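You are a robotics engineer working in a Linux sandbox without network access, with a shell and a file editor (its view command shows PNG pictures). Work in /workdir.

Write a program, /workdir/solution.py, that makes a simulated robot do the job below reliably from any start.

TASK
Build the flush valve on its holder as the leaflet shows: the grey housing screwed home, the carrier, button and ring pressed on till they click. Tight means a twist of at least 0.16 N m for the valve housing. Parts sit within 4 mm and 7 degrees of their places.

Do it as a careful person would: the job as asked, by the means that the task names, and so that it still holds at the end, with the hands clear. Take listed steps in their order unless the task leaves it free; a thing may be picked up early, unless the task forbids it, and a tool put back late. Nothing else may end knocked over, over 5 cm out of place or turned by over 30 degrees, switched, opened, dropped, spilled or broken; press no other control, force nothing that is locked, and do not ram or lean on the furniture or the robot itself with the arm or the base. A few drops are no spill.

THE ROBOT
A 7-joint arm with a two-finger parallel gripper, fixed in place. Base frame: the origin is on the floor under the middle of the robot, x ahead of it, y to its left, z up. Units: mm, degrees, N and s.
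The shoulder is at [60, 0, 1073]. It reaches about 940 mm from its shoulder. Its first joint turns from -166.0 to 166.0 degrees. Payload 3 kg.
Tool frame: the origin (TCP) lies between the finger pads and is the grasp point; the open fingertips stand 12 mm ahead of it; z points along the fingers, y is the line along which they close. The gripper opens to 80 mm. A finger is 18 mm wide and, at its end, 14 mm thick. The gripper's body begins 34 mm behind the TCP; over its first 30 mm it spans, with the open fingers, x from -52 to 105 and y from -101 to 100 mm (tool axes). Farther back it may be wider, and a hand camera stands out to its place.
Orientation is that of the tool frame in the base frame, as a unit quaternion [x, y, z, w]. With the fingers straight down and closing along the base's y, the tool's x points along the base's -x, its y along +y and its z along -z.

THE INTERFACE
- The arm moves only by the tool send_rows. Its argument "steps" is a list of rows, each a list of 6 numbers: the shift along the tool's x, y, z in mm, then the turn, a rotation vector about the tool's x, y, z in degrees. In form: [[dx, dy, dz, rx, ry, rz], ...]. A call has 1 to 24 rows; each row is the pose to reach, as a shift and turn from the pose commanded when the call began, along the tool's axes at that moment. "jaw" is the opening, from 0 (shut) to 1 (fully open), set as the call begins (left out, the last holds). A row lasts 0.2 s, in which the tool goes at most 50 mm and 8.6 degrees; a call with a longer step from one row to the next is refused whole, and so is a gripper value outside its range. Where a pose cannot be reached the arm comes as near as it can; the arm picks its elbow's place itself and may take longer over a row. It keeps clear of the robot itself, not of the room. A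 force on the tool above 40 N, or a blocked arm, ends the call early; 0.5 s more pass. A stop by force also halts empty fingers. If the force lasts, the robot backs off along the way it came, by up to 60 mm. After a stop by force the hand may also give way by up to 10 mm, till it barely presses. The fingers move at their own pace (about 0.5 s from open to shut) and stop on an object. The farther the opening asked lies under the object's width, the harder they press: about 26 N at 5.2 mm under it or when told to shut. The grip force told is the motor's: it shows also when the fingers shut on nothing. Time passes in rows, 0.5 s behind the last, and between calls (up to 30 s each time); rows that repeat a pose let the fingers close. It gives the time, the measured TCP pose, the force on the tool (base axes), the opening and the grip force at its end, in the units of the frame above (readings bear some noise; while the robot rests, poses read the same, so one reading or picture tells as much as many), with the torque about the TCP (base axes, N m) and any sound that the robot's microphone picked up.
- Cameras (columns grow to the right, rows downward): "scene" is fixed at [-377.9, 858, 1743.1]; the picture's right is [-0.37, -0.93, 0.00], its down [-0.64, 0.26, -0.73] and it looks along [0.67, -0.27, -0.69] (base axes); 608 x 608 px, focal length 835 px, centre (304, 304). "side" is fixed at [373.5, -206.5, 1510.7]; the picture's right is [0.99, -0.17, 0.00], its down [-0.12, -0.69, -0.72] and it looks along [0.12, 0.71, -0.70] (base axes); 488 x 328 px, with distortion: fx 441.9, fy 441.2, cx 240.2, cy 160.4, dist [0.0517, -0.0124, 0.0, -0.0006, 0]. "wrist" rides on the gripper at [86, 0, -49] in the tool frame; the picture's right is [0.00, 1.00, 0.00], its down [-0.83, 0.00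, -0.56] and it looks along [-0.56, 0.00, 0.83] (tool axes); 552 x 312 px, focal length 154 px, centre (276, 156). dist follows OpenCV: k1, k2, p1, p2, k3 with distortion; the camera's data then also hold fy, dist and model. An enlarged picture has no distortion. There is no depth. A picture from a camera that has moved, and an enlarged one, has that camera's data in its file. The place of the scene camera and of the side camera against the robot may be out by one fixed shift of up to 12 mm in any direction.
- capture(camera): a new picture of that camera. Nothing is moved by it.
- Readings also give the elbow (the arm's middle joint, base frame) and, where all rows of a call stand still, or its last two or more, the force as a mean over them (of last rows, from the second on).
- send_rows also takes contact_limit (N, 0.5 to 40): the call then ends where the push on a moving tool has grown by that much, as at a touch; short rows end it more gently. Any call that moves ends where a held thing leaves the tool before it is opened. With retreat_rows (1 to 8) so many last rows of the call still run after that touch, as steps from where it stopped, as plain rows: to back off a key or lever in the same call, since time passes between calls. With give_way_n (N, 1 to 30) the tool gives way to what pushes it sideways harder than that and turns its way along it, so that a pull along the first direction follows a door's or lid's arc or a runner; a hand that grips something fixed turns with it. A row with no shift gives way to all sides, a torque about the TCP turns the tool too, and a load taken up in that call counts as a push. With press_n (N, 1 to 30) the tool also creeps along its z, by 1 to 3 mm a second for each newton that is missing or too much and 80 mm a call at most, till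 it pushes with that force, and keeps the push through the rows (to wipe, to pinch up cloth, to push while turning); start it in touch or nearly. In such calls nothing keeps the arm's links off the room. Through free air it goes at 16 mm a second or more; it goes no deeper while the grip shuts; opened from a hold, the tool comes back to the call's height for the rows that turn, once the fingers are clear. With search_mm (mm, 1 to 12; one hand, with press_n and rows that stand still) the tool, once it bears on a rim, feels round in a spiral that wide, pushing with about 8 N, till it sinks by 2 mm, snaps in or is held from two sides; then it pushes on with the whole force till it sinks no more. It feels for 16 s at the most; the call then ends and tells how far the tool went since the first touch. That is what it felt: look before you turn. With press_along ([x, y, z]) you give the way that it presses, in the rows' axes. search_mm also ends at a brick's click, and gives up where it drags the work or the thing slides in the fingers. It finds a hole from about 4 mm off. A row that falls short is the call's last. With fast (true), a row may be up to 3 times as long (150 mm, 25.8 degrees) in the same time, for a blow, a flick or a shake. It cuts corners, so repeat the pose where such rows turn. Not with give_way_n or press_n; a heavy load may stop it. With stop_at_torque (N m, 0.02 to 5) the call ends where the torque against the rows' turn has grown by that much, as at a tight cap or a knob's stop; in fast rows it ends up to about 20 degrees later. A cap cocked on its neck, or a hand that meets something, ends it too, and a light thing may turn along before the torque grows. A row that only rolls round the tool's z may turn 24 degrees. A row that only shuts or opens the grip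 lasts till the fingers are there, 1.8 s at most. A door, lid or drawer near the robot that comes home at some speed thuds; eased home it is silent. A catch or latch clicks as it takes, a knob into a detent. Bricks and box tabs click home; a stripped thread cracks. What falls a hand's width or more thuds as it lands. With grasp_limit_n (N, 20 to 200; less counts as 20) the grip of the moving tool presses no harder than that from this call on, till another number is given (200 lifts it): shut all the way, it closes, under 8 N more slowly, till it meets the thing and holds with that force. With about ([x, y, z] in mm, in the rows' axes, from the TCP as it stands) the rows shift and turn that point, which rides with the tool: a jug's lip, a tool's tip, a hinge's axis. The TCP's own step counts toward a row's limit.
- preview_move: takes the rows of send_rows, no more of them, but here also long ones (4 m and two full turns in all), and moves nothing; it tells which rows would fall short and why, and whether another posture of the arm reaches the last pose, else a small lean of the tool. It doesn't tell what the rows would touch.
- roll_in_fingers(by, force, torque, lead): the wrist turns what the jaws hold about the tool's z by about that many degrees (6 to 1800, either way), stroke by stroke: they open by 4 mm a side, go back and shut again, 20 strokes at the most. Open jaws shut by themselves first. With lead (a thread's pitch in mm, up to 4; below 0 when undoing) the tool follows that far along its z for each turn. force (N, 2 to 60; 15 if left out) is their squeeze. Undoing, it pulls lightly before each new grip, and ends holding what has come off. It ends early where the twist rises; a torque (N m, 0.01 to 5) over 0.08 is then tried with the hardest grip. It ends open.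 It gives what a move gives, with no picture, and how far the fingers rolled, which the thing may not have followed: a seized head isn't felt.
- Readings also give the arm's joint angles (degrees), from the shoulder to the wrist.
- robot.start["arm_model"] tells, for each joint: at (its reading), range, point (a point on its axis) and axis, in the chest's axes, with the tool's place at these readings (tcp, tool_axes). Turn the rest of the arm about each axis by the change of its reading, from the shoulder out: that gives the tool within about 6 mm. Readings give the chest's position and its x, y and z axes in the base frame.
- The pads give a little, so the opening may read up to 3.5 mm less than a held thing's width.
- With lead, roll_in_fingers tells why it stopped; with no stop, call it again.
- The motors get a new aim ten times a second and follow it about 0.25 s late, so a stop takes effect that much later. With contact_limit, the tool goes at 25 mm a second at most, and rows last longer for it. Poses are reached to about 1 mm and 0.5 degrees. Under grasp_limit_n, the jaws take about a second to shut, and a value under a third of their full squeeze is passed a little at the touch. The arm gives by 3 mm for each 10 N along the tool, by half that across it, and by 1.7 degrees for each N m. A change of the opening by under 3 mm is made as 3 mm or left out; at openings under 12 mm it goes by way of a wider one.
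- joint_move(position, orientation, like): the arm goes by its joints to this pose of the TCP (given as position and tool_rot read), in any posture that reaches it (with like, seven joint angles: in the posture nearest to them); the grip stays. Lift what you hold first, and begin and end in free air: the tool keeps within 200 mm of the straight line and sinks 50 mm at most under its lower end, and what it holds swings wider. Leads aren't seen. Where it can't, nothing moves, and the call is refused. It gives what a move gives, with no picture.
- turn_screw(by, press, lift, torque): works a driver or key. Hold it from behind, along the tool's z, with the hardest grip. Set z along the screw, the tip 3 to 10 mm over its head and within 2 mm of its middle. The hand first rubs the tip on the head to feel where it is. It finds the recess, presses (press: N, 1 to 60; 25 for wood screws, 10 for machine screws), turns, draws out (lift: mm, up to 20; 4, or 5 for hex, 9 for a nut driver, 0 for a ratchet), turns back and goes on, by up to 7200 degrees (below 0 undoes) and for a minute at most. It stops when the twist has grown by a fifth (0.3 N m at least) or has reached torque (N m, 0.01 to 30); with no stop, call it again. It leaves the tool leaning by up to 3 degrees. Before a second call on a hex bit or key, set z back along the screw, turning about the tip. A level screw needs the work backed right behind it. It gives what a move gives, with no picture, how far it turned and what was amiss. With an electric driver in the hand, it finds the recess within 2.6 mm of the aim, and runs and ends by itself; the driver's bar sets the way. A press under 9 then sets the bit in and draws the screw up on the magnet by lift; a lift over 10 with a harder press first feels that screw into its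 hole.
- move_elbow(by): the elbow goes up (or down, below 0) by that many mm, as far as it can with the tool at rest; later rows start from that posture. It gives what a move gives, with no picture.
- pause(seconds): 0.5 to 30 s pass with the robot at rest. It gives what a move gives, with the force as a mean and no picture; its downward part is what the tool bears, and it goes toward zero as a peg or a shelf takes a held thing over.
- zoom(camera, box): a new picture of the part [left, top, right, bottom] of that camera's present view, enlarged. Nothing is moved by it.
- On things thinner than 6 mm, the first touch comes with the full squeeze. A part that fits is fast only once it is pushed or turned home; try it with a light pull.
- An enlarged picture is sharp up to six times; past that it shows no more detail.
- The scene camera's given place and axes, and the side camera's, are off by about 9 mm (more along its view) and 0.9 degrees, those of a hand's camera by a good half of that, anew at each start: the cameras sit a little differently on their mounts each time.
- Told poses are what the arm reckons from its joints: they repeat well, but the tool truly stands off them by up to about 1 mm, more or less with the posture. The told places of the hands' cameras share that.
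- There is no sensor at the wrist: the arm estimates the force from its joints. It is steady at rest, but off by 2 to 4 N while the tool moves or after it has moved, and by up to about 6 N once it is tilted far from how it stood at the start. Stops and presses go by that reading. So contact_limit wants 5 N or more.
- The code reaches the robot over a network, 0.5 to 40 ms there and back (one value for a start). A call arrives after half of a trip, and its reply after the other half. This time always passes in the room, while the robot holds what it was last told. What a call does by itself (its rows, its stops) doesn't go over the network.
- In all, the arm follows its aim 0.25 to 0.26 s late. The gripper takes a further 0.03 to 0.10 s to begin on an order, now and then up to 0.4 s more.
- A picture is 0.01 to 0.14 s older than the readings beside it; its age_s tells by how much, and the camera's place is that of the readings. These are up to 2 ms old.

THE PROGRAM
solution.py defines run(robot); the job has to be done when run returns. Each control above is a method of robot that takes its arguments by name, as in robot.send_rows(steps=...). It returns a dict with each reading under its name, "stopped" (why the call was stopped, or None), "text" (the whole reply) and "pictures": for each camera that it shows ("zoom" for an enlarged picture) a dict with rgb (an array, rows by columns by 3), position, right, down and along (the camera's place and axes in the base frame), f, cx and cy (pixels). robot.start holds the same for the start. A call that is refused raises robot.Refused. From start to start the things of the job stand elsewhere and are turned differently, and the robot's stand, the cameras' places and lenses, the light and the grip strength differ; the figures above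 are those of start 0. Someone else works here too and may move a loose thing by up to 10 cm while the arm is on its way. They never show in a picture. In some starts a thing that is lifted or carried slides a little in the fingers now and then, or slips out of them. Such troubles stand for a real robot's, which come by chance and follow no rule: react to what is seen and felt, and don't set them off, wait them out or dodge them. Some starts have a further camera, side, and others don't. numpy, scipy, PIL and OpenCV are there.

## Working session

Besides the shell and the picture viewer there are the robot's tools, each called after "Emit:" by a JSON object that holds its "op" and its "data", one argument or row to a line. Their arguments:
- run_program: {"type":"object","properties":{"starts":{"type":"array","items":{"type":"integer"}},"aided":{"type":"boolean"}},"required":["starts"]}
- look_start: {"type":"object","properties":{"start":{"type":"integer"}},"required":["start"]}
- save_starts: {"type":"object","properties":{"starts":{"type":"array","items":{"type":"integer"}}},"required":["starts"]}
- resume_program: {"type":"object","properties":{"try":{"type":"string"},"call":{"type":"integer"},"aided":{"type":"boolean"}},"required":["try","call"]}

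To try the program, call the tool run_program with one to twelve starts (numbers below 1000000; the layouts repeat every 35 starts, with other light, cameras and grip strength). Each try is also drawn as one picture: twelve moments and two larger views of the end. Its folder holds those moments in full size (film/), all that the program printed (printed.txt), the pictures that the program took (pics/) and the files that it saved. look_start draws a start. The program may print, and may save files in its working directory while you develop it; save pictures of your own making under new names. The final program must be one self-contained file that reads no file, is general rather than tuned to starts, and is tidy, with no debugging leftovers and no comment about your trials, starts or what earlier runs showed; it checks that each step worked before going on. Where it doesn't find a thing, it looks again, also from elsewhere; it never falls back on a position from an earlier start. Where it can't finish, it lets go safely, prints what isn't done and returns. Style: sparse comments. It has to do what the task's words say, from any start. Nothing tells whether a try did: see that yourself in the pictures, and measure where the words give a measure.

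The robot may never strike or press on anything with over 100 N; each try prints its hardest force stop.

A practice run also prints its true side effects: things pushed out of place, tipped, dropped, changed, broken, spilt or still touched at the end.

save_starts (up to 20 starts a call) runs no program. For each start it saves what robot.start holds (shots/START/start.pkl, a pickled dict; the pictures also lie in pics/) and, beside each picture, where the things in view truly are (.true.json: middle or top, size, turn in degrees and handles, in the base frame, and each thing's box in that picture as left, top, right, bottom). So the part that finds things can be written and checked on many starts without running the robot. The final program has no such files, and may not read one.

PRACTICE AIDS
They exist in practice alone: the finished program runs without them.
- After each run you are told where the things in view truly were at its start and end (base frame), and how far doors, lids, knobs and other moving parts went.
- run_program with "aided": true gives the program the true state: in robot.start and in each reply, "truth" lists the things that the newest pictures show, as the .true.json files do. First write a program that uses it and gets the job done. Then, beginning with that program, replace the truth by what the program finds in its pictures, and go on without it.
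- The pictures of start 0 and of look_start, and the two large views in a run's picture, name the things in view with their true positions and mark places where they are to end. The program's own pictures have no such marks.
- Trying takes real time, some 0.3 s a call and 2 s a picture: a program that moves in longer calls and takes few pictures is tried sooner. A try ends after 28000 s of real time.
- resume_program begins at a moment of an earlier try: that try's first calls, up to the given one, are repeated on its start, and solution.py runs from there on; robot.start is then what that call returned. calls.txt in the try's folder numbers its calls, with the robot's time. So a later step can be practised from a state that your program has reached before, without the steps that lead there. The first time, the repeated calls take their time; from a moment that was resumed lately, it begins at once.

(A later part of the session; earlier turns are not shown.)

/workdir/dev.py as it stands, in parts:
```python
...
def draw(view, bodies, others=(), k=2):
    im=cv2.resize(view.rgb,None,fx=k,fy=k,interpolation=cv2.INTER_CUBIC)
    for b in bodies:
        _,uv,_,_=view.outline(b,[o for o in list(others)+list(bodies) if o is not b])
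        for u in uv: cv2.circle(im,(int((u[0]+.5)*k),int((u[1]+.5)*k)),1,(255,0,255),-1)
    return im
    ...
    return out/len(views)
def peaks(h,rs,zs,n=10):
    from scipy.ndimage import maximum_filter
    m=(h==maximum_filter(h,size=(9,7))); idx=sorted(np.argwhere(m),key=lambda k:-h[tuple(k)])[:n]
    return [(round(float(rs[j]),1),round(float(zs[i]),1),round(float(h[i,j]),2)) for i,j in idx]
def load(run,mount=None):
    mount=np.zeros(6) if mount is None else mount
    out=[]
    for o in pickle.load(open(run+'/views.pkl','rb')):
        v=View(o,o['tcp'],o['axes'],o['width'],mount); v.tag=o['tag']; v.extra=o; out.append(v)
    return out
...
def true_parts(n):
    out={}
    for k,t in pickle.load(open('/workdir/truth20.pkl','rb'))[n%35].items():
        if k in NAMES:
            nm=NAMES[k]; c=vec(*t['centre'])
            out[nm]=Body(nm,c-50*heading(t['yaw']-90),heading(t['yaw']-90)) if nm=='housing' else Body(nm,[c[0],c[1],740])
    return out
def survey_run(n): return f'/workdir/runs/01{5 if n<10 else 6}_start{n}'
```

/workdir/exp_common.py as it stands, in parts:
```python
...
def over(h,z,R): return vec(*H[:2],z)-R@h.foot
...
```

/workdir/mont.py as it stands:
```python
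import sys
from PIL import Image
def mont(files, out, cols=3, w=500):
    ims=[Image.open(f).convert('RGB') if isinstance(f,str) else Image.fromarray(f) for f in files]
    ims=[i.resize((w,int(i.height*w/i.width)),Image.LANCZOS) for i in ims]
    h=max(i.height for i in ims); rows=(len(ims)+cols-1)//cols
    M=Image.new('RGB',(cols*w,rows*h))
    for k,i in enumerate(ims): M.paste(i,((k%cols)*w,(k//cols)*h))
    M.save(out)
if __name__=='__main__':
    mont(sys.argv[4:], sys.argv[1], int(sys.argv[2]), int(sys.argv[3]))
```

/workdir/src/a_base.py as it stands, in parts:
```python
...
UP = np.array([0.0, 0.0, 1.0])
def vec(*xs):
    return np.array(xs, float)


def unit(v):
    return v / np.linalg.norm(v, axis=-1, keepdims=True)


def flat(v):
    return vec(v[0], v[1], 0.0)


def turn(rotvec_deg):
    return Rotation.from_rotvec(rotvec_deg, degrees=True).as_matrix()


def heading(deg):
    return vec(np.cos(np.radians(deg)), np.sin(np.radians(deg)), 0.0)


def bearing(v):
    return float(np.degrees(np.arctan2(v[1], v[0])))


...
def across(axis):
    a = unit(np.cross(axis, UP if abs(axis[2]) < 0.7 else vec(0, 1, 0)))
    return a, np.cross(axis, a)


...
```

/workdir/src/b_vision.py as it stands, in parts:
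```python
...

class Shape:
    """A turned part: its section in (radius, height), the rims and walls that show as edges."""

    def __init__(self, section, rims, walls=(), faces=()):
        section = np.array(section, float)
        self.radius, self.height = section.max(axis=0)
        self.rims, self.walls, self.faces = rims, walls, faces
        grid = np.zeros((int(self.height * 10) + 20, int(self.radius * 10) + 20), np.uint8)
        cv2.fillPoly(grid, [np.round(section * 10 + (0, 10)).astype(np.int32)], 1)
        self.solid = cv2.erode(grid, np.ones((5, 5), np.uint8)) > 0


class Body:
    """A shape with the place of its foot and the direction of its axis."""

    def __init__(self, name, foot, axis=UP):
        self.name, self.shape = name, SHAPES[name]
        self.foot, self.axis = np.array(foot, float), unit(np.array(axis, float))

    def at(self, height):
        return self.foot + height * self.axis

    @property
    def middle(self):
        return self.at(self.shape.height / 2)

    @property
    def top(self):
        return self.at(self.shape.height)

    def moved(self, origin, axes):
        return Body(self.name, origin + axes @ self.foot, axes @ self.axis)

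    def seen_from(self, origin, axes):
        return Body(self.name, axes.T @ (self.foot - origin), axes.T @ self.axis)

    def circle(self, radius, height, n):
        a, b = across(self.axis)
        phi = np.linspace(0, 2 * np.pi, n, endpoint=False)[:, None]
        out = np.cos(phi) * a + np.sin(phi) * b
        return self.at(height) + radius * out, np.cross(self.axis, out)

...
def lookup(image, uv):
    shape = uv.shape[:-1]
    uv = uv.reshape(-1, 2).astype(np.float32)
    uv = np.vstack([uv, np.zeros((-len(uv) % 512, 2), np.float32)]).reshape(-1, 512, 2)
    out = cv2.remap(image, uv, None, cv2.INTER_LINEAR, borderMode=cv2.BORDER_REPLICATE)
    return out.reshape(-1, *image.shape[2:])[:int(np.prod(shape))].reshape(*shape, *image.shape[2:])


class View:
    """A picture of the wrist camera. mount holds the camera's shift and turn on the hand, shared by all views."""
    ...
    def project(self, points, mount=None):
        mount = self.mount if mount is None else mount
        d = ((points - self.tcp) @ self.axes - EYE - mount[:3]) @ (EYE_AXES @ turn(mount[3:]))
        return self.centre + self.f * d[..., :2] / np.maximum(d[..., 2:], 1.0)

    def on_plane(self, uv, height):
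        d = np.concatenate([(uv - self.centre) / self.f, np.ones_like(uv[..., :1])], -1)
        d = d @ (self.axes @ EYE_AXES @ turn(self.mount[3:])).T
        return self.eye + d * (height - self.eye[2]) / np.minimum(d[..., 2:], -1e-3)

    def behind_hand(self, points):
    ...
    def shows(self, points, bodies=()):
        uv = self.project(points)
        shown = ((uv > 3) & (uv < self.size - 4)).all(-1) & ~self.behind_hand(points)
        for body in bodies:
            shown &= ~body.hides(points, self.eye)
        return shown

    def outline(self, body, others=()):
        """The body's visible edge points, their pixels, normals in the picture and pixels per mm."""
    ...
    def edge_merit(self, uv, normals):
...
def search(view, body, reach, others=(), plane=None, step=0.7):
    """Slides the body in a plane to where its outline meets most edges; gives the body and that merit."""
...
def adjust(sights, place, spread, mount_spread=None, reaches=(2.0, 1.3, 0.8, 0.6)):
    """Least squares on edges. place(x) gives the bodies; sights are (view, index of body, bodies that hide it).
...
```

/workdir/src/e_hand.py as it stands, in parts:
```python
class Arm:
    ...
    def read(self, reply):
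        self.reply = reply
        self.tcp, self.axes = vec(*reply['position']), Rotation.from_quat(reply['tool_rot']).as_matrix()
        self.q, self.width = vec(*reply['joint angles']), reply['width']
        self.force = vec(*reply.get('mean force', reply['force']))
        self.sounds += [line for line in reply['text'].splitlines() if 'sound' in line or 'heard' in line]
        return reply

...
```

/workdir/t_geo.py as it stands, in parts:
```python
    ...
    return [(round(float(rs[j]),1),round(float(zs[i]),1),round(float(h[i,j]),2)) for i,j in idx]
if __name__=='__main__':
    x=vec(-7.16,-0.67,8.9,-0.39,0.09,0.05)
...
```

View /workdir/v/a.png

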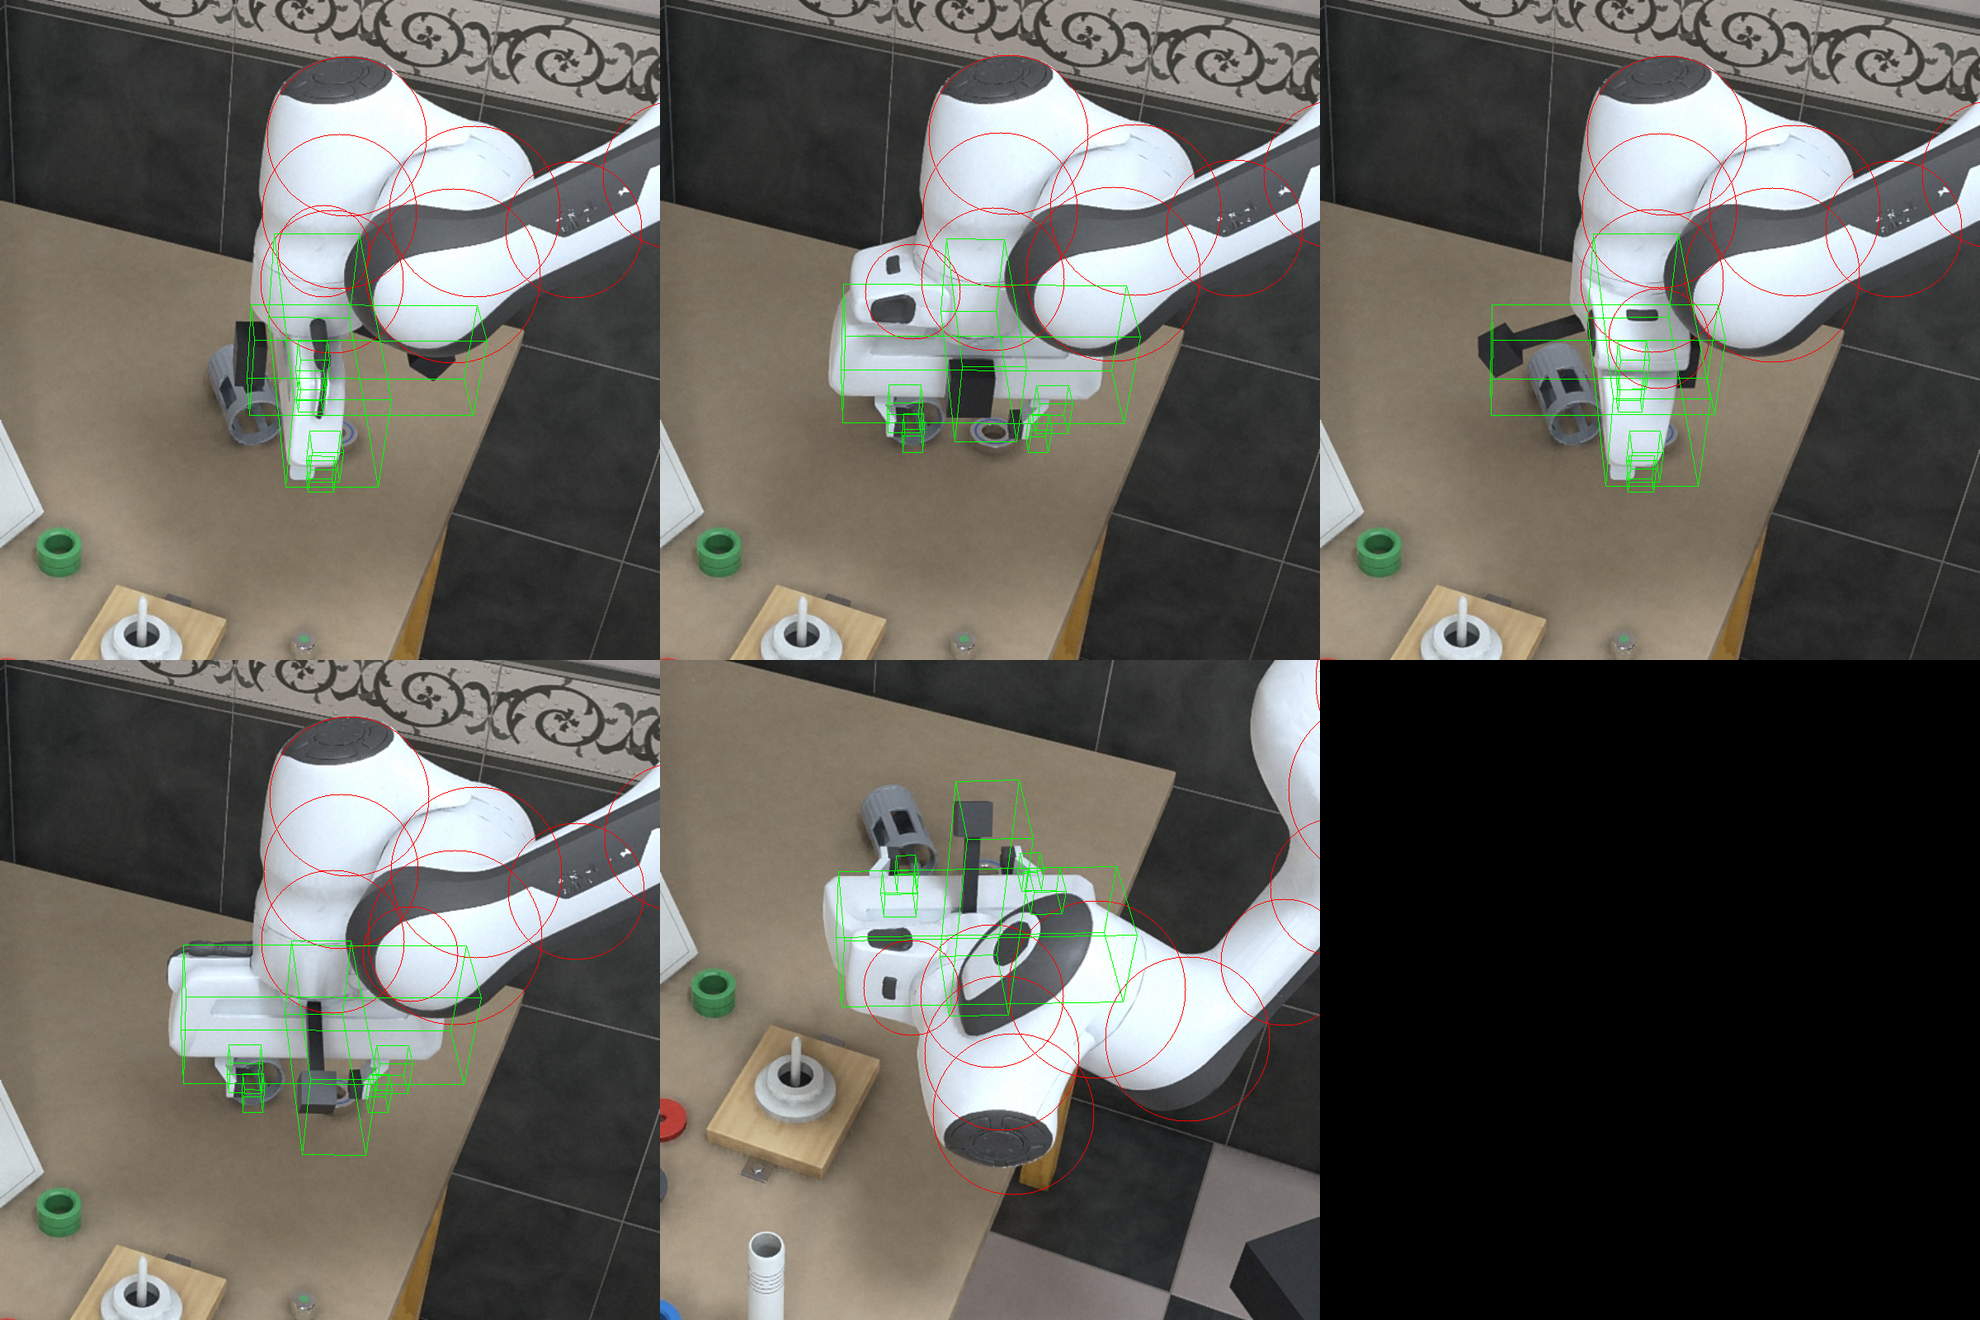

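```bash
cd /workdir && cat >> dev.py <<'EOF'
def surveys(n,mount=None):
    mount=np.zeros(6) if mount is None else mount
    o=pickle.load(open(survey_run(n)+'/views.pkl','rb')); out=[]
    for w,m in (o[:2],o[2:]):
        big=cv2.resize(w['rgb'],None,fx=3,fy=3,interpolation=cv2.INTER_CUBIC)
        for j in range(2):
            for i in range(3):
                s=np.s_[312*j:312*j+312,552*i:552*i+552]; t=m['rgb'][s].astype(np.float32)
                big[s]=np.clip(t*big[s].mean((0,1))/t.mean((0,1)),0,255)
        out.append(View(dict(rgb=big,f=3*w['f'],cx=3*w['cx'],cy=3*w['cy']),w['tcp'],w['axes'],w['width'],mount))
    return out
EOF
cat > t4.py <<'EOF'
from dev import *
S={'seal':(14,8),'blue':(19,40),'green':(18,26),'carrier':(16,23),'button':(1.5,17),'ring':(18.5,13),'pipe':(5,80),'housing':(8,78)}
rows={k:[] for k in S}; ims=[]
for n in range(20):
    vs=surveys(n); tp=true_parts(n)
    for v in vs:
        P=np.array([b.foot for b in tp.values()]); lo,hi=P.min(0),P.max(0)
        g=np.random.default_rng(0).dirichlet(np.ones(8)*.4,3000)@P; g[:,2]=740
        t=np.median(lookup(v.log,v.project(g)),0)
        print(n,np.exp(t)-12,end=' | ')
        for k,(r,z) in S.items():
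            b,m=search(v,tp[k],14,step=1)
            p=b.circle(r,z,16)[0]
            if not v.shows(p).all(): continue
            c=np.median(lookup(v.log,v.project(p)),0)-t
            rows[k].append((c[0]-c[1],c[2]-c[1],c.mean(),m))
    print()
for k,r in rows.items(): print(k,len(r),'\n',np.percentile(r,[3,15,50,85,97],axis=0).T)
mont([v.rgb for v in vs],'v/a.png',2,900)
EOF
python3 t4.py
```

```text
0 [153.3  130.68 104.11] | 0 [177.42 153.99 128.07] | 
1 [174.68 148.02 117.86] | 1 [140.16 115.01  88.54] | 
2 [143.22 130.73 106.91] | 2 [116.31 104.71  83.3 ] | 
3 [178.73 146.31 113.05] | 3 [180.24 146.71 112.84] | 
4 [186.97 162.66 136.64] | 4 [175.23 150.21 125.06] | 
5 [173.33 153.55 128.09] | 5 [148.   129.83 106.18] | 
6 [206.03 186.59 152.12] | 6 [185.44 165.79 134.34] | 
7 [176.19 153.94 129.77] | 7 [166.41 144.94 122.21] | 
8 [151.42 129.77 102.28] | 8 [142.94 123.87  98.79] | 
9 [116.99 101.73  80.41] | 9 [161.49 141.18 116.91] | 
10 [140.36 122.52  98.57] | 10 [152.   132.05 104.48] | 
11 [171.47 152.68 129.95] | 11 [147.8  131.4  106.69] | 
12 [194.66 179.02 146.26] | 12 [198.32 178.52 145.32] | 
13 [173.11 145.11 118.26] | 13 [165.65 136.79 110.08] | 
14 [198.52 180.54 148.54] | 14 [147.02 127.11  99.33] | 
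15 [158.22 139.99 115.53] | 15 [137.6  117.47  95.06] | 
16 [137.48 116.56  96.99] | 16 [171.31 148.38 127.22] | 
17 [151.   129.84 102.89] | 17 [184.77 163.4  139.87] | 
18 [192.51 171.7  146.11] | 18 [196.37 171.91 146.19] | 
19 [136.26 114.12  94.46] | 19 [174.77 149.79 126.08] | 
seal 38 
 [[ 0.66  0.72  0.79  0.82  0.85]
 [ 0.02  0.02  0.04  0.07  0.11]
 [-0.49 -0.42 -0.33 -0.13 -0.03]
 [ 0.9   0.91  0.93  0.94  0.95]]
blue 38 
 [[-0.71 -0.7  -0.66 -0.6  -0.46]
 [ 0.5   0.55  0.58  0.6   0.62]
 [-0.28 -0.2  -0.11  0.    0.05]
 [ 0.73  0.89  0.91  0.92  0.93]]
green 33 
 [[-0.69 -0.66 -0.61 -0.58 -0.54]
 [-0.27 -0.26 -0.24 -0.21 -0.17]
 [-0.56 -0.44 -0.21 -0.14  0.1 ]
 [ 0.78  0.85  0.86  0.89  0.9 ]]
carrier 35 
 [[-0.16 -0.15 -0.14 -0.13 -0.12]
 [ 0.19  0.2   0.21  0.23  0.24]
 [-0.52 -0.46 -0.37 -0.19 -0.11]
 [ 0.77  0.84  0.88  0.9   0.91]]
button 38 
 [[-0.68 -0.67 -0.59 -0.52 -0.48]
 [-0.26 -0.25 -0.21 -0.19 -0.12]
 [-0.55 -0.35 -0.21 -0.13  0.  ]
 [ 0.48  0.6   0.7   0.77  0.81]]
ring 33 
 [[-0.43 -0.4  -0.25 -0.18 -0.11]
 [ 0.29  0.36  0.41  0.46  0.5 ]
 [-0.45 -0.38 -0.21 -0.04  0.05]
 [ 0.85  0.9   0.94  0.96  0.97]]
pipe 35 
 [[-0.14 -0.12 -0.09 -0.05 -0.03]
 [ 0.05  0.09  0.13  0.16  0.18]
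 [-0.26 -0.04  0.22  0.37  0.49]
 [ 0.71  0.79  0.83  0.88  0.92]]
housing 36 
 [[-0.15 -0.15 -0.13 -0.12 -0.07]
 [ 0.14  0.19  0.2   0.22  0.24]
 [-1.04 -0.16  0.05  0.23  0.29]
 [ 0.66  0.69  0.76  0.81  0.84]]
```

```bash
cd /workdir && python3 - <<'EOF'
from dev import *
o=pickle.load(open('runs/004_start0/geo0.pkl','rb'))
print([x['name'] for x in o])
ims=[x['rgb'] for x in o if x['name'] and 'hous' in x['name']]+[o[2]['rgb'],o[5]['rgb']]
ims+=[v.rgb for v in load('runs/010_start0')]+[load('runs/011_start0')[0].rgb]
mont(ims,'v/a.png',3,552)
EOF
```

```text
['base', 'base', 'base', 'base', 'base', 'base', 'base', 'base', 'base', 'base', 'base', 'valve seal', 'valve seal', 'button carrier', 'button carrier', 'small float', 'small float', 'half flush button', 'half flush button', 'full flush ring', 'full flush ring', 'valve housing', 'valve housing', 'valve housing', 'overflow pipe', 'overflow pipe', 'large float', 'large float']
```

View /workdir/v/a.png

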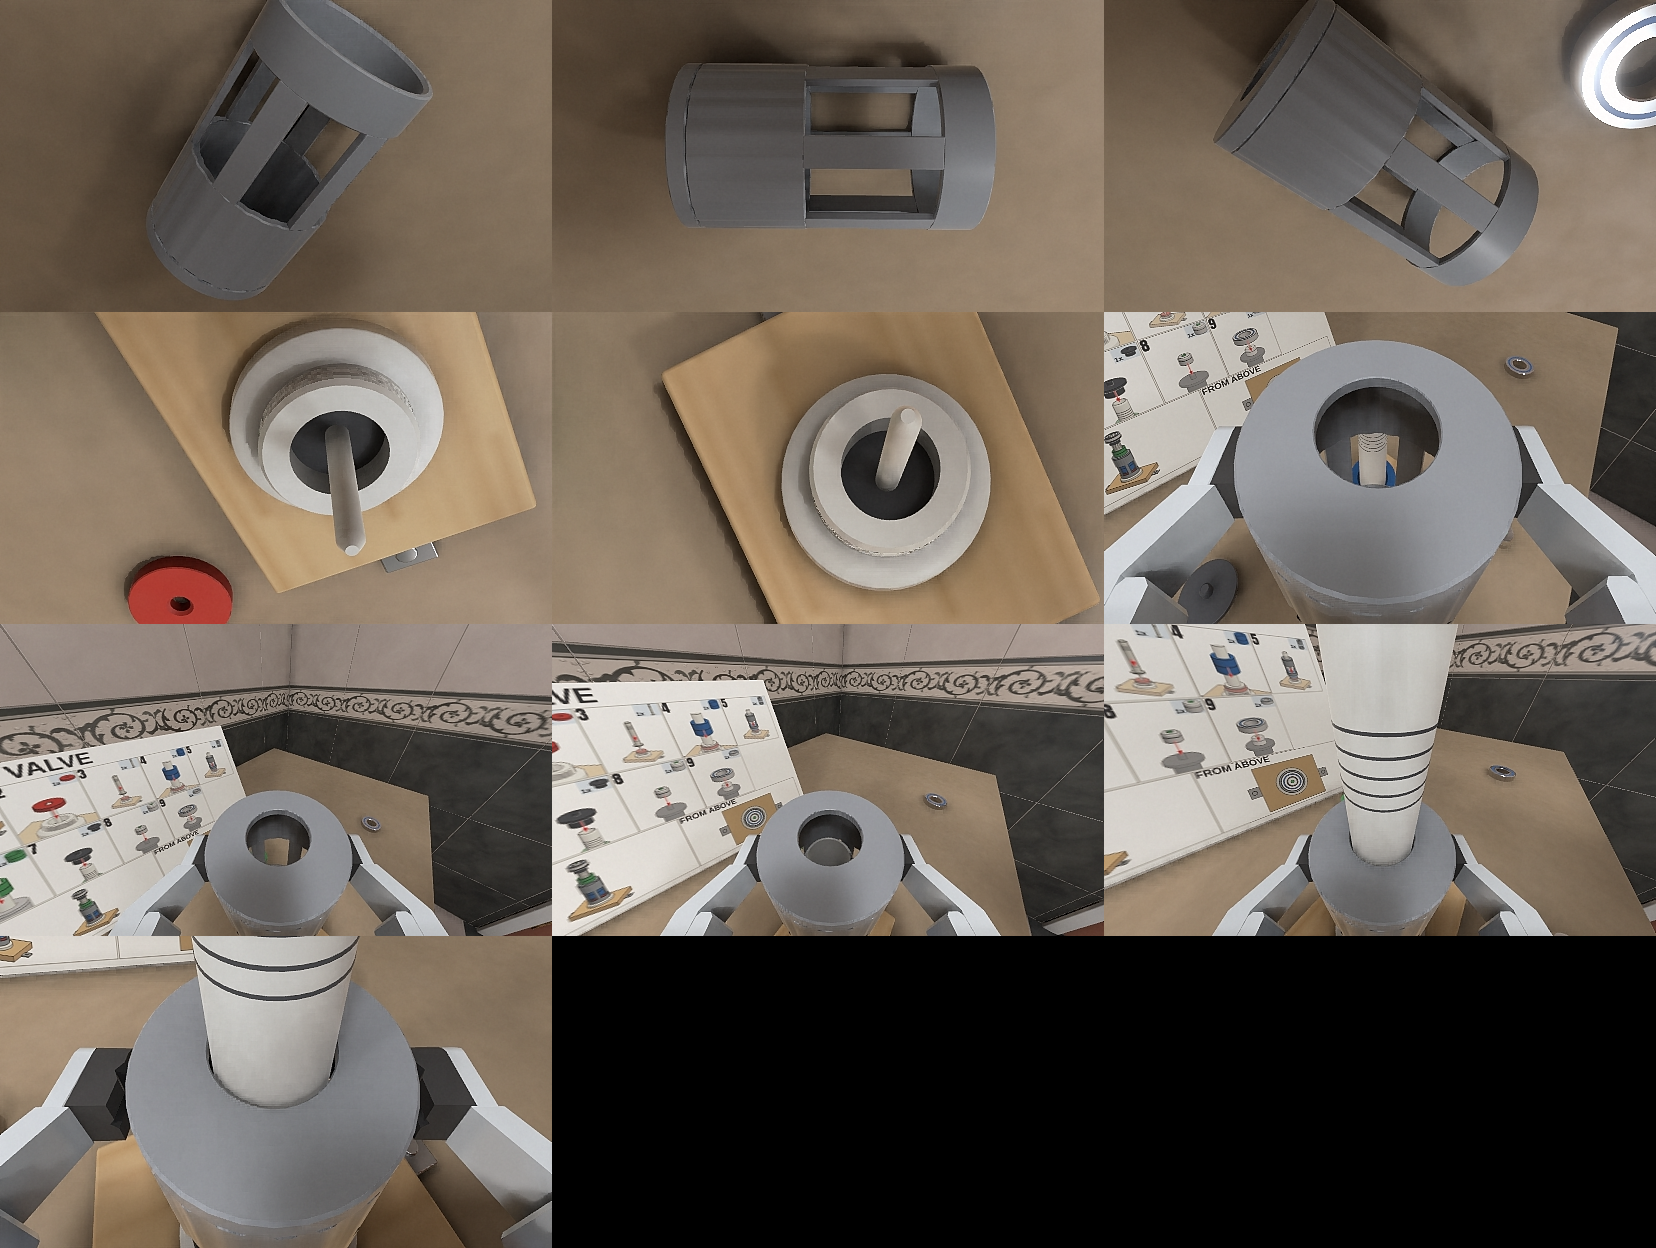

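```bash
cd /workdir && python3 - <<'EOF'
import re
s=open('src/b_vision.py').read()
old=s[s.index('class Shape:'):s.index('class Body:')]
new='''def hoops(pairs, spacing):
    """Points round the z axis on circles given as (radius, height)."""
    points = []
    for radius, height in pairs:
        phi = np.linspace(0, 2 * np.pi, max(4, int(2 * np.pi * radius / spacing)), endpoint=False)
        points.append(np.column_stack([radius * np.cos(phi), radius * np.sin(phi), np.full(len(phi), height)]))
    return np.vstack(points)


class Shape:
    """A turned part: its section in (radius, height), the rims and walls that show as edges, and its paint."""

    def __init__(self, section, rims, walls, colour, paint):
        section = np.array(section, float)
        self.radius, self.height = section.max(axis=0)
        self.rims, self.walls, self.colour = rims, walls, colour
        self.paint = hoops(paint, 12)
        sides = zip(section, np.roll(section, -1, 0))
        self.skin = hoops(np.vstack([np.linspace(a, b, int(np.linalg.norm(b - a) / 12) + 1, endpoint=False)
                                     for a, b in sides]), 10)
        grid = np.zeros((int(self.height * 10) + 20, int(self.radius * 10) + 20), np.uint8)
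        cv2.fillPoly(grid, [np.round(section * 10 + (0, 10)).astype(np.int32)], 1)
        self.solid = cv2.erode(grid, np.ones((5, 5), np.uint8)) > 0


'''
s=s.replace(old,new)
s=s.replace('''    def moved(self, origin, axes):''','''    @property
    def skin(self):
        return self.placed(self.shape.skin)

    def placed(self, points):
        return self.foot + points @ np.array([*across(self.axis), self.axis])

    def shifted(self, by):
        return Body(self.name, self.foot + by, self.axis)

    def moved(self, origin, axes):''')
open('src/b_vision.py','w').write(s)
EOF
cat > src/c_parts.py <<'EOF'

SHAPES = {
    'base': Shape([(0, 0), (36, 0), (36, 8), (26, 8), (26, 22.5), (24.5, 24), (16, 24), (16, 13), (4.2, 13), (4.2, 64),
                   (1.8, 70), (0, 70)],
                  [(36, 8), (16, 24), (24.5, 24), (1.8, 70)], [(4.2, 20, 63)], 'white', [(31, 8), (21, 24)]),
    'seal': Shape([(4.6, 0), (22, 0), (22, 8), (5.8, 8), (4.6, 6.8)],
                  [(22, 0), (22, 8)], [], 'red', [(10, 8), (19, 8)]),
    'pipe': Shape([(0, 0), (20.5, 0), (20.5, 4), (13, 4), (13, 148), (12, 150), (11, 150), (11, 30), (0, 30)],
                  [(20.5, 4), (11, 150)], [(13, 10, 145)], 'white', [(17, 3)] + [(9, h) for h in range(15, 140, 15)]),
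    'blue': Shape([(13.6, 0), (22.5, 0), (22.5, 40), (15.6, 40), (13.6, 38)],
                  [(22.5, 0), (22.5, 40)], [(22.5, 2, 38)], 'blue', [(20, 3), (20, 20), (19, 39)]),
    'housing': Shape([(26, 0), (29, 0), (29, 100), (14, 100), (14, 95), (26, 95)],
                     [(29, 0), (29, 100)], [(29, 2, 98)], 'grey', [(27, 8), (26, 62), (26, 78), (26, 94)]),
    'green': Shape([(13.6, 0), (20.5, 0), (20.5, 26), (15.6, 26), (13.6, 24)],
                   [(20.5, 0), (20.5, 26)], [(20.5, 2, 24)], 'green', [(18, 3), (18, 14), (18, 25)]),
    'carrier': Shape([(13, 0), (17, 0), (17, 18), (26, 18), (26, 23), (5, 23), (5, 33), (4, 34), (0, 34), (0, 18), (13, 18)],
                     [(26, 18), (26, 23)], [], 'dark', [(12, 23), (23, 22)]),
    'button': Shape([(0, 0), (11.5, 0), (11.5, 15), (10, 17), (0, 17)],
                    [(4, 17), (10, 17)], [], 'green', [(1, 17), (2.5, 17)]),
    'ring': Shape([(12, 0), (24, 0), (24, 13), (12, 13)],
                  [(17.3, 13), (19.8, 13)], [], 'blue', [(18.3, 13), (18.7, 13)]),
}
EOF
cat > src/c_survey.py <<'EOF'


# ---------------------------------------------------------------- finding things

def ramp(x, low, high):
    return np.clip((x - low) / (high - low), 0, 1)


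def colours(view, table_colour):
    """For each colour, how much each pixel has it; judged against the table's colour."""
    d = view.log - table_colour.astype(np.float32)
    a, b, light = d[..., 0] - d[..., 1], d[..., 2] - d[..., 1], d.mean(2)
    table = 1 - ramp(np.hypot(a, b), 0.06, 0.12)
    small = cv2.resize(np.dstack([light * table, table]), None, fx=0.125, fy=0.125, interpolation=cv2.INTER_AREA)
    around = cv2.resize(cv2.GaussianBlur(small, (0, 0), 6), light.shape[::-1])
    light = light - around[..., 0] / (around[..., 1] + 0.003)
    blue = ramp(b - a, 0.4, 0.6)
    plain = ramp(b - a, 0.06, 0.18) * (1 - ramp(b - a, 0.5, 0.7)) * ramp(a + b, -0.4, -0.2)
    return {'table': table, 'red': ramp(a, 0.35, 0.55), 'green': ramp(-a - b, 0.35, 0.6), 'blue': blue,
            'dark': plain * ramp(-light, -0.1, 0.15), 'grey': plain * ramp(b - a, 0.12, 0.26),
            'white': plain * ramp(light, -0.25, 0.05)}


def grid(centre, reach, step, height):
    x, y = np.meshgrid(*[np.arange(c - reach, c + reach + 1, step) for c in centre[:2]])
    return np.stack([x, y, np.full_like(x, height)], -1)


def peaks(score, places, apart, count):
    """Indices of the best scores whose places lie apart."""
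    chosen = []
    for i in np.argsort(-score)[:3000]:
        if len(chosen) < count and all(np.linalg.norm(places[i] - places[k]) > apart for k in chosen):
            chosen.append(i)
    return chosen


def rectangle(length, width, step):
    x, y = np.meshgrid(np.linspace(-0.5, 0.5, int(length / step) + 2), np.linspace(-0.5, 0.5, int(width / step) + 2))
    return x.ravel() * length, y.ravel() * width


def leaflet_points(edge, yaw, along, up):
    """Points of the leaflet's board, whose lower edge has its middle at edge and which leans back toward yaw."""
    back, slope = heading(yaw), unit(vec(*LEAFLET[1:]))
    return edge + along[:, None] * np.cross(UP, back) + up[:, None] * (slope[0] * back + slope[1] * UP)


LEAFLET = (420, 190, 265)
BLOCK = (130, 100, 18)


class Survey:
    """Wide pictures of the table, and what they show."""

    def __init__(self, views, table, table_colour):
        self.views, self.table = views, table
        self.colours = [colours(view, table_colour) for view in views]
        self.open = []
        for view in views:
            u, v = np.meshgrid(np.arange(0, view.size[0], 8), np.arange(0, view.size[1], 8))
            covered = view.behind_hand(view.on_plane(np.dstack([u, v]), table)).astype(np.uint8)
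            self.open.append(1 - cv2.resize(covered, view.rgb.shape[1::-1]).astype(np.float32))

    def cover(self, points):
        """Takes the pixels of a known thing out of the search."""
        for view, mask in zip(self.views, self.open):
            cv2.fillConvexPoly(mask, cv2.convexHull(np.clip(view.project(points), -9999, 9999).astype(np.int32)), 0)

    def sample(self, k, colour, points):
        """The colour's amount at the points in view k, and how far each is seen there."""
        view = self.views[k]
        uv = view.project(points)
        seen = lookup(self.open[k], uv) * ((uv > 0) & (uv < view.size - 1)).all(-1)
        return lookup(self.colours[k][colour], uv) * seen, seen

    def amount(self, colour, points, views=None):
        pairs = [self.sample(k, colour, points) for k in views or range(len(self.views))]
        return sum(a.sum(-1) for a, _ in pairs) / (sum(s.sum(-1) for _, s in pairs) + 0.2 * points.shape[-2])

    def table_outline(self, centre):
        points = grid(centre, 900, 10, self.table)
        mask = (self.amount('table', points[..., None, :]) > 0.4).astype(np.uint8)
        mask = cv2.morphologyEx(mask, cv2.MORPH_OPEN, np.ones((5, 5), np.uint8))
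        labels = cv2.connectedComponents(mask)[1]
        largest = np.bincount(labels[mask > 0]).argmax()
        return cv2.convexHull(points[labels == largest][:, :2].astype(np.float32))[:, 0]

    def leaflet(self, centre, facing):
        """The middle of the leaflet's lower edge and the way it leans, with a score."""
        width, height = LEAFLET[0], np.hypot(*LEAFLET[1:])
        along, up = np.linspace(-0.46, 0.46, 8) * width, np.linspace(0.04, 0.7, 4) * height

        def score(edges, yaw, rim):
            sides = np.repeat([-1, 1], len(up))
            inner = np.r_[along, sides * (width / 2 - rim)], np.r_[np.full(len(along), rim), up, up]
            outer = np.r_[along, sides * (width / 2 + rim)], np.r_[np.full(len(along), -rim), up, up]
            inner, outer = (edges[:, None] + leaflet_points(0, yaw, *p) for p in (inner, outer))
            return self.amount('white', inner) - self.amount('white', outer) + self.amount('table', outer[:, :8]) / 2

        edge, yaw, best = centre, facing, 0.0
        for reach, step, swing, rim in ((500, 25, np.arange(-70, 71, 7), 20), (30, 5, np.arange(-9, 10, 1.5), 6)):
            edges = grid(edge, reach, step, self.table).reshape(-1, 3)
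            scores = np.array([score(edges, yaw + s, rim) for s in swing])
            i, k = np.unravel_index(scores.argmax(), scores.shape)
            edge, yaw, best = edges[k], yaw + swing[i], scores.max()
        return edge, yaw, best

    def block_yaw(self, base):
        """The way the holder's long side runs."""
        t = np.linspace(-0.45, 0.45, 12)[:, None]

        def merit(yaw):
            a, b = heading(yaw) * BLOCK[0], heading(yaw + 90) * BLOCK[1]
            points = base.foot + np.vstack([s * u / 2 + t * w for u, w in ((a, b), (b, a)) for s in (-1, 1)])
            ways = np.repeat(unit(np.array([b, a])), 2 * len(t), 0)
            total = 0
            for view in self.views:
                uv = view.project(points)
                total += view.edge_merit(uv, unit(view.project(points + ways) - uv)[:, ::-1] * (1, -1)).mean()
            return total

        return max(np.arange(0, 180, 1.5), key=merit)

    def find(self, name, places, axes=(UP,), height=0.0):
        """The part's likeliest poses with their scores, best first; places are where its middle may be over."""
        shape, found = SHAPES[name], []
        for k, view in enumerate(self.views):
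            poses, scores = [], []
            for axis in axes:
                lift = shape.height / 2 if abs(axis[2]) > 0.5 else shape.radius
                model = Body(name, UP * (lift + height) - axis * shape.height / 2, axis)
                paint = model.placed(shape.paint)
                spots = places[self.sample(k, shape.colour, places + paint[0])[0]
                               + self.sample(k, shape.colour, places + paint[-1])[0] > 0.6]
                if len(spots):
                    scores.append(self.amount(shape.colour, spots[:, None] + paint, [k]))
                    poses.append(np.hstack([spots + model.foot, spots + model.top]))
            if not poses:
                continue
            poses, scores = np.vstack(poses), np.concatenate(scores)
            for i in peaks(scores, poses, 16, 5 if len(axes) == 1 else 14):
                if scores[i] > 0.25:
                    found.append(self.judge(Body(name, poses[i, :3], poses[i, 3:] - poses[i, :3]), k))
        return sorted(found, key=lambda pair: -pair[0])

    def judge(self, body, first):
        """Settles the body on each view's edges and scores it by them and by its colour."""
        scores, bodies = [], []
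        for k in sorted(range(len(self.views)), key=lambda k: k != first):
            view = self.views[k]
            here, merit = search(view, bodies[0] if bodies else body, 12 if bodies else 7, step=1.4)
            if merit > 0.2:
                here = slide([view], here)[0]
                merit = view.edge_merit(*view.outline(here)[1:3]).mean()
            amount, seen = self.sample(k, body.shape.colour, here.placed(body.shape.paint))
            bodies.append(here)
            scores.append(max(merit, 0) * amount.mean() if seen.mean() > 0.6 or k == first else np.nan)
        return (np.nanmax(scores) + np.nanmean(scores)) / 2, bodies[np.nanargmax(scores)]


def slide(views, body, others=(), rise=0.01):
    """Refines a body that rests on the table: its place, and its heading if it lies."""
    lying = abs(body.axis[2]) < 0.5

    def place(x):
        axis = turn(UP * x[3]) @ body.axis
        return [Body(body.name, body.middle + x[:3] - axis * body.shape.height / 2, axis)]

    x, share = adjust([(view, 0, others) for view in views], place, [10, 10, rise, 10 if lying else 0.01],
                      reaches=(4, 2.5, 1.3, 0.7) if lying else (2, 1.2, 0.7))
    return place(x)[0], share


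def within(outline, points, margin):
    """Which points lie at least margin inside a convex outline."""
    sides = np.roll(outline, -1, 0) - outline
    inward = unit(sides[:, ::-1] * (-1, 1))
    inward *= np.sign(((outline.mean(0) - outline) * inward).sum(1))[:, None]
    return (points[:, :2] @ inward.T - (outline * inward).sum(1)).min(1) > margin
EOF
cat > t5.py <<'EOF'
from dev import *
import time
def survey(n):
    t0=time.time()
    vs=surveys(n); tp=true_parts(n); table=740.
    centre=np.mean([flat(v.tcp)-vec(60,0,0) for v in vs],0); az=bearing(centre); centre=vec(60,0,table)+620*heading(az)
    g=grid(centre,120,8,table).reshape(-1,3)
    tc=np.median(np.vstack([lookup(v.log,v.project(g)) for v in vs]),0)
    S=Survey(vs,table,tc); out=S.table_outline(centre)
    edge,yaw,ls=S.leaflet(centre,az)
    a,u=rectangle(420,326,40); board=leaflet_points(edge,yaw,a,u+163)
    S.cover(board)
    places=grid(centre,700,2.5,table).reshape(-1,3); places=places[within(out,places,5)]; places=places[np.linalg.norm(places[:,:2]-[60,0],axis=1)<950]
    coarse=grid(centre,700,5,table).reshape(-1,3); coarse=coarse[within(out,coarse,5)]
    res={}; line=''
    for name in ('base','blue','green','seal','housing','pipe','carrier','ring','button'):
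        f=S.find(name,places if name in('ring','button') else coarse,[heading(h) for h in range(0,360,15)] if name=='housing' else (UP,),18 if name=='base' else 0)
        if not f: line+=f' {name}:NONE'; continue
        sc,b=f[0]; res[name]=b
        rival=[s for s,o in f if np.linalg.norm(o.foot-b.foot)>25]
        e='' if name=='base' else f' e{np.linalg.norm(b.foot-tp[name].foot):.0f}'
        line+=f' {name[:4]} {sc:.2f}/{rival[0] if rival else 0:.2f}{e}|'
        S.cover(b.skin)
    by=S.block_yaw(res['base'])
    print(n,f'leaf {ls:.2f} {yaw:.0f} blk {by:.0f}',line,f'{time.time()-t0:.0f}s',flush=True)
    v=vs[0]; im=draw(v,list(res.values()),k=1)
    x,y=rectangle(*BLOCK[:2],200); blk=res['base'].foot+x[:,None]*heading(by)+y[:,None]*heading(by+90)
    for P,c in ((board,(255,0,0)),(blk,(0,255,255)),(np.c_[out,np.full(len(out),740)],(0,255,0))):
        for p in v.project(P): cv2.circle(im,tuple(np.clip(p,-9999,9999).astype(int)),3,c,-1)
    pickle.dump(dict(base=res['base'].foot,edge=edge,yaw=yaw,block=by,outline=out),open(f'v/room{n}.pkl','wb'))
    return im
if __name__=='__main__':
    from multiprocessing import Pool
    ns=[int(a) for a in sys.argv[1:]] or range(20)
    with Pool(4) as p: ims=p.map(survey,ns)
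    mont(ims[:6],'v/a.png',2,1000)
EOF
nproc; OMP_NUM_THREADS=1 python3 t5.py 0 1 3 7 5 17
```

```text
2multiprocessing.pool.RemoteTraceback: 
"""
Traceback (most recent call last):
  File "/workdir/t5.py", line 17, in survey
    f=S.find(name,places if name in('ring','button') else coarse,[heading(h) for h in range(0,360,15)] if name=='housing' else (UP,),18 if name=='base' else 0)
  File "/workdir/src/c_survey.py", line 142, in find
    for i in peaks(scores, poses, 16, 5 if len(axes) == 1 else 14):
             ~~~~~^^^^^^^^^^^^^^^^^^^^^^^^^^^^^^^^^^^^^^^^^^^^^^^^
  File "/workdir/dev.py", line 21, in peaks
    m=(h==maximum_filter(h,size=(9,7))); idx=sorted(np.argwhere(m),key=lambda k:-h[tuple(k)])[:n]
          ~~~~~~~~~~~~~~^^^^^^^^^^^^^^
RuntimeError: sequence argument must have length equal to input rank
"""

The above exception was the direct cause of the following exception:

Traceback (most recent call last):
  File "/workdir/t5.py", line 35, in <module>
    with Pool(4) as p: ims=p.map(survey,ns)
                           ~~~~~^^^^^^^^^^^
RuntimeError: sequence argument must have length equal to input rank
```

```bash
cd /workdir && sed -i 's/^def peaks(h/def hpeaks(h/' dev.py && sed -i 's/Pool(4)/Pool(2)/' t5.py && OMP_NUM_THREADS=1 python3 t5.py 0 1 3 7 5 17
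```

```text
0 leaf 1.11 31 blk 128  base 0.71/0.12| blue 0.91/0.17 e6| gree 0.88/0.09 e5| seal 0.93/0.00 e5| hous 0.76/0.65 e11| pipe 0.20/0.11 e474| carr 0.87/0.35 e3| ring 0.75/0.00 e5| butt 0.80/0.01 e8| 5s
1 leaf 1.05 38 blk 132  base 0.71/0.14| blue 0.90/0.11 e5| gree 0.86/0.00 e13| seal 0.94/0.00 e5| hous 0.66/0.64 e7| pipe 0.79/0.12 e6| carr 0.86/0.40 e6| ring 0.66/0.33 e6| butt 0.75/0.05 e10| 5s
7 leaf 1.07 95 blk 0  base 0.71/0.13| blue 0.91/0.00 e2| gree 0.86/0.00 e1| seal 0.94/0.00 e2| hous 0.78/0.76 e3| pipe 0.77/0.25 e6| carr 0.31/0.30 e888| ring 0.45/0.12 e13| butt 0.45/0.00 e7| 5s
3 leaf 1.20 51 blk 135  base 0.69/0.15| blue 0.90/0.22 e11| gree 0.83/0.00 e2| seal 0.91/0.00 e12| hous 0.74/0.65 e7| pipe 0.65/0.14 e4| carr 0.26/0.22 e815| ring 0.88/0.19 e0| butt 0.56/0.17 e6| 5s
17 leaf 1.10 50 blk 138  base 0.75/0.15| blue 0.89/0.16 e14| gree 0.66/0.00 e13| seal 0.94/0.00 e7| hous 0.72/0.67 e9| pipe 0.50/0.18 e8| carr 0.88/0.24 e7| ring 0.76/0.27 e9| butt 0.69/0.00 e8| 4s
5 leaf 1.01 -1 blk 81  base 0.71/0.15| blue 0.90/0.13 e3| gree 0.82/0.00 e8| seal 0.92/0.00 e3| hous 0.66/0.55 e6| pipe 0.58/0.04 e19| carr 0.89/0.36 e2| ring 0.60/0.33 e4| butt 0.65/0.00 e3| 4s
```

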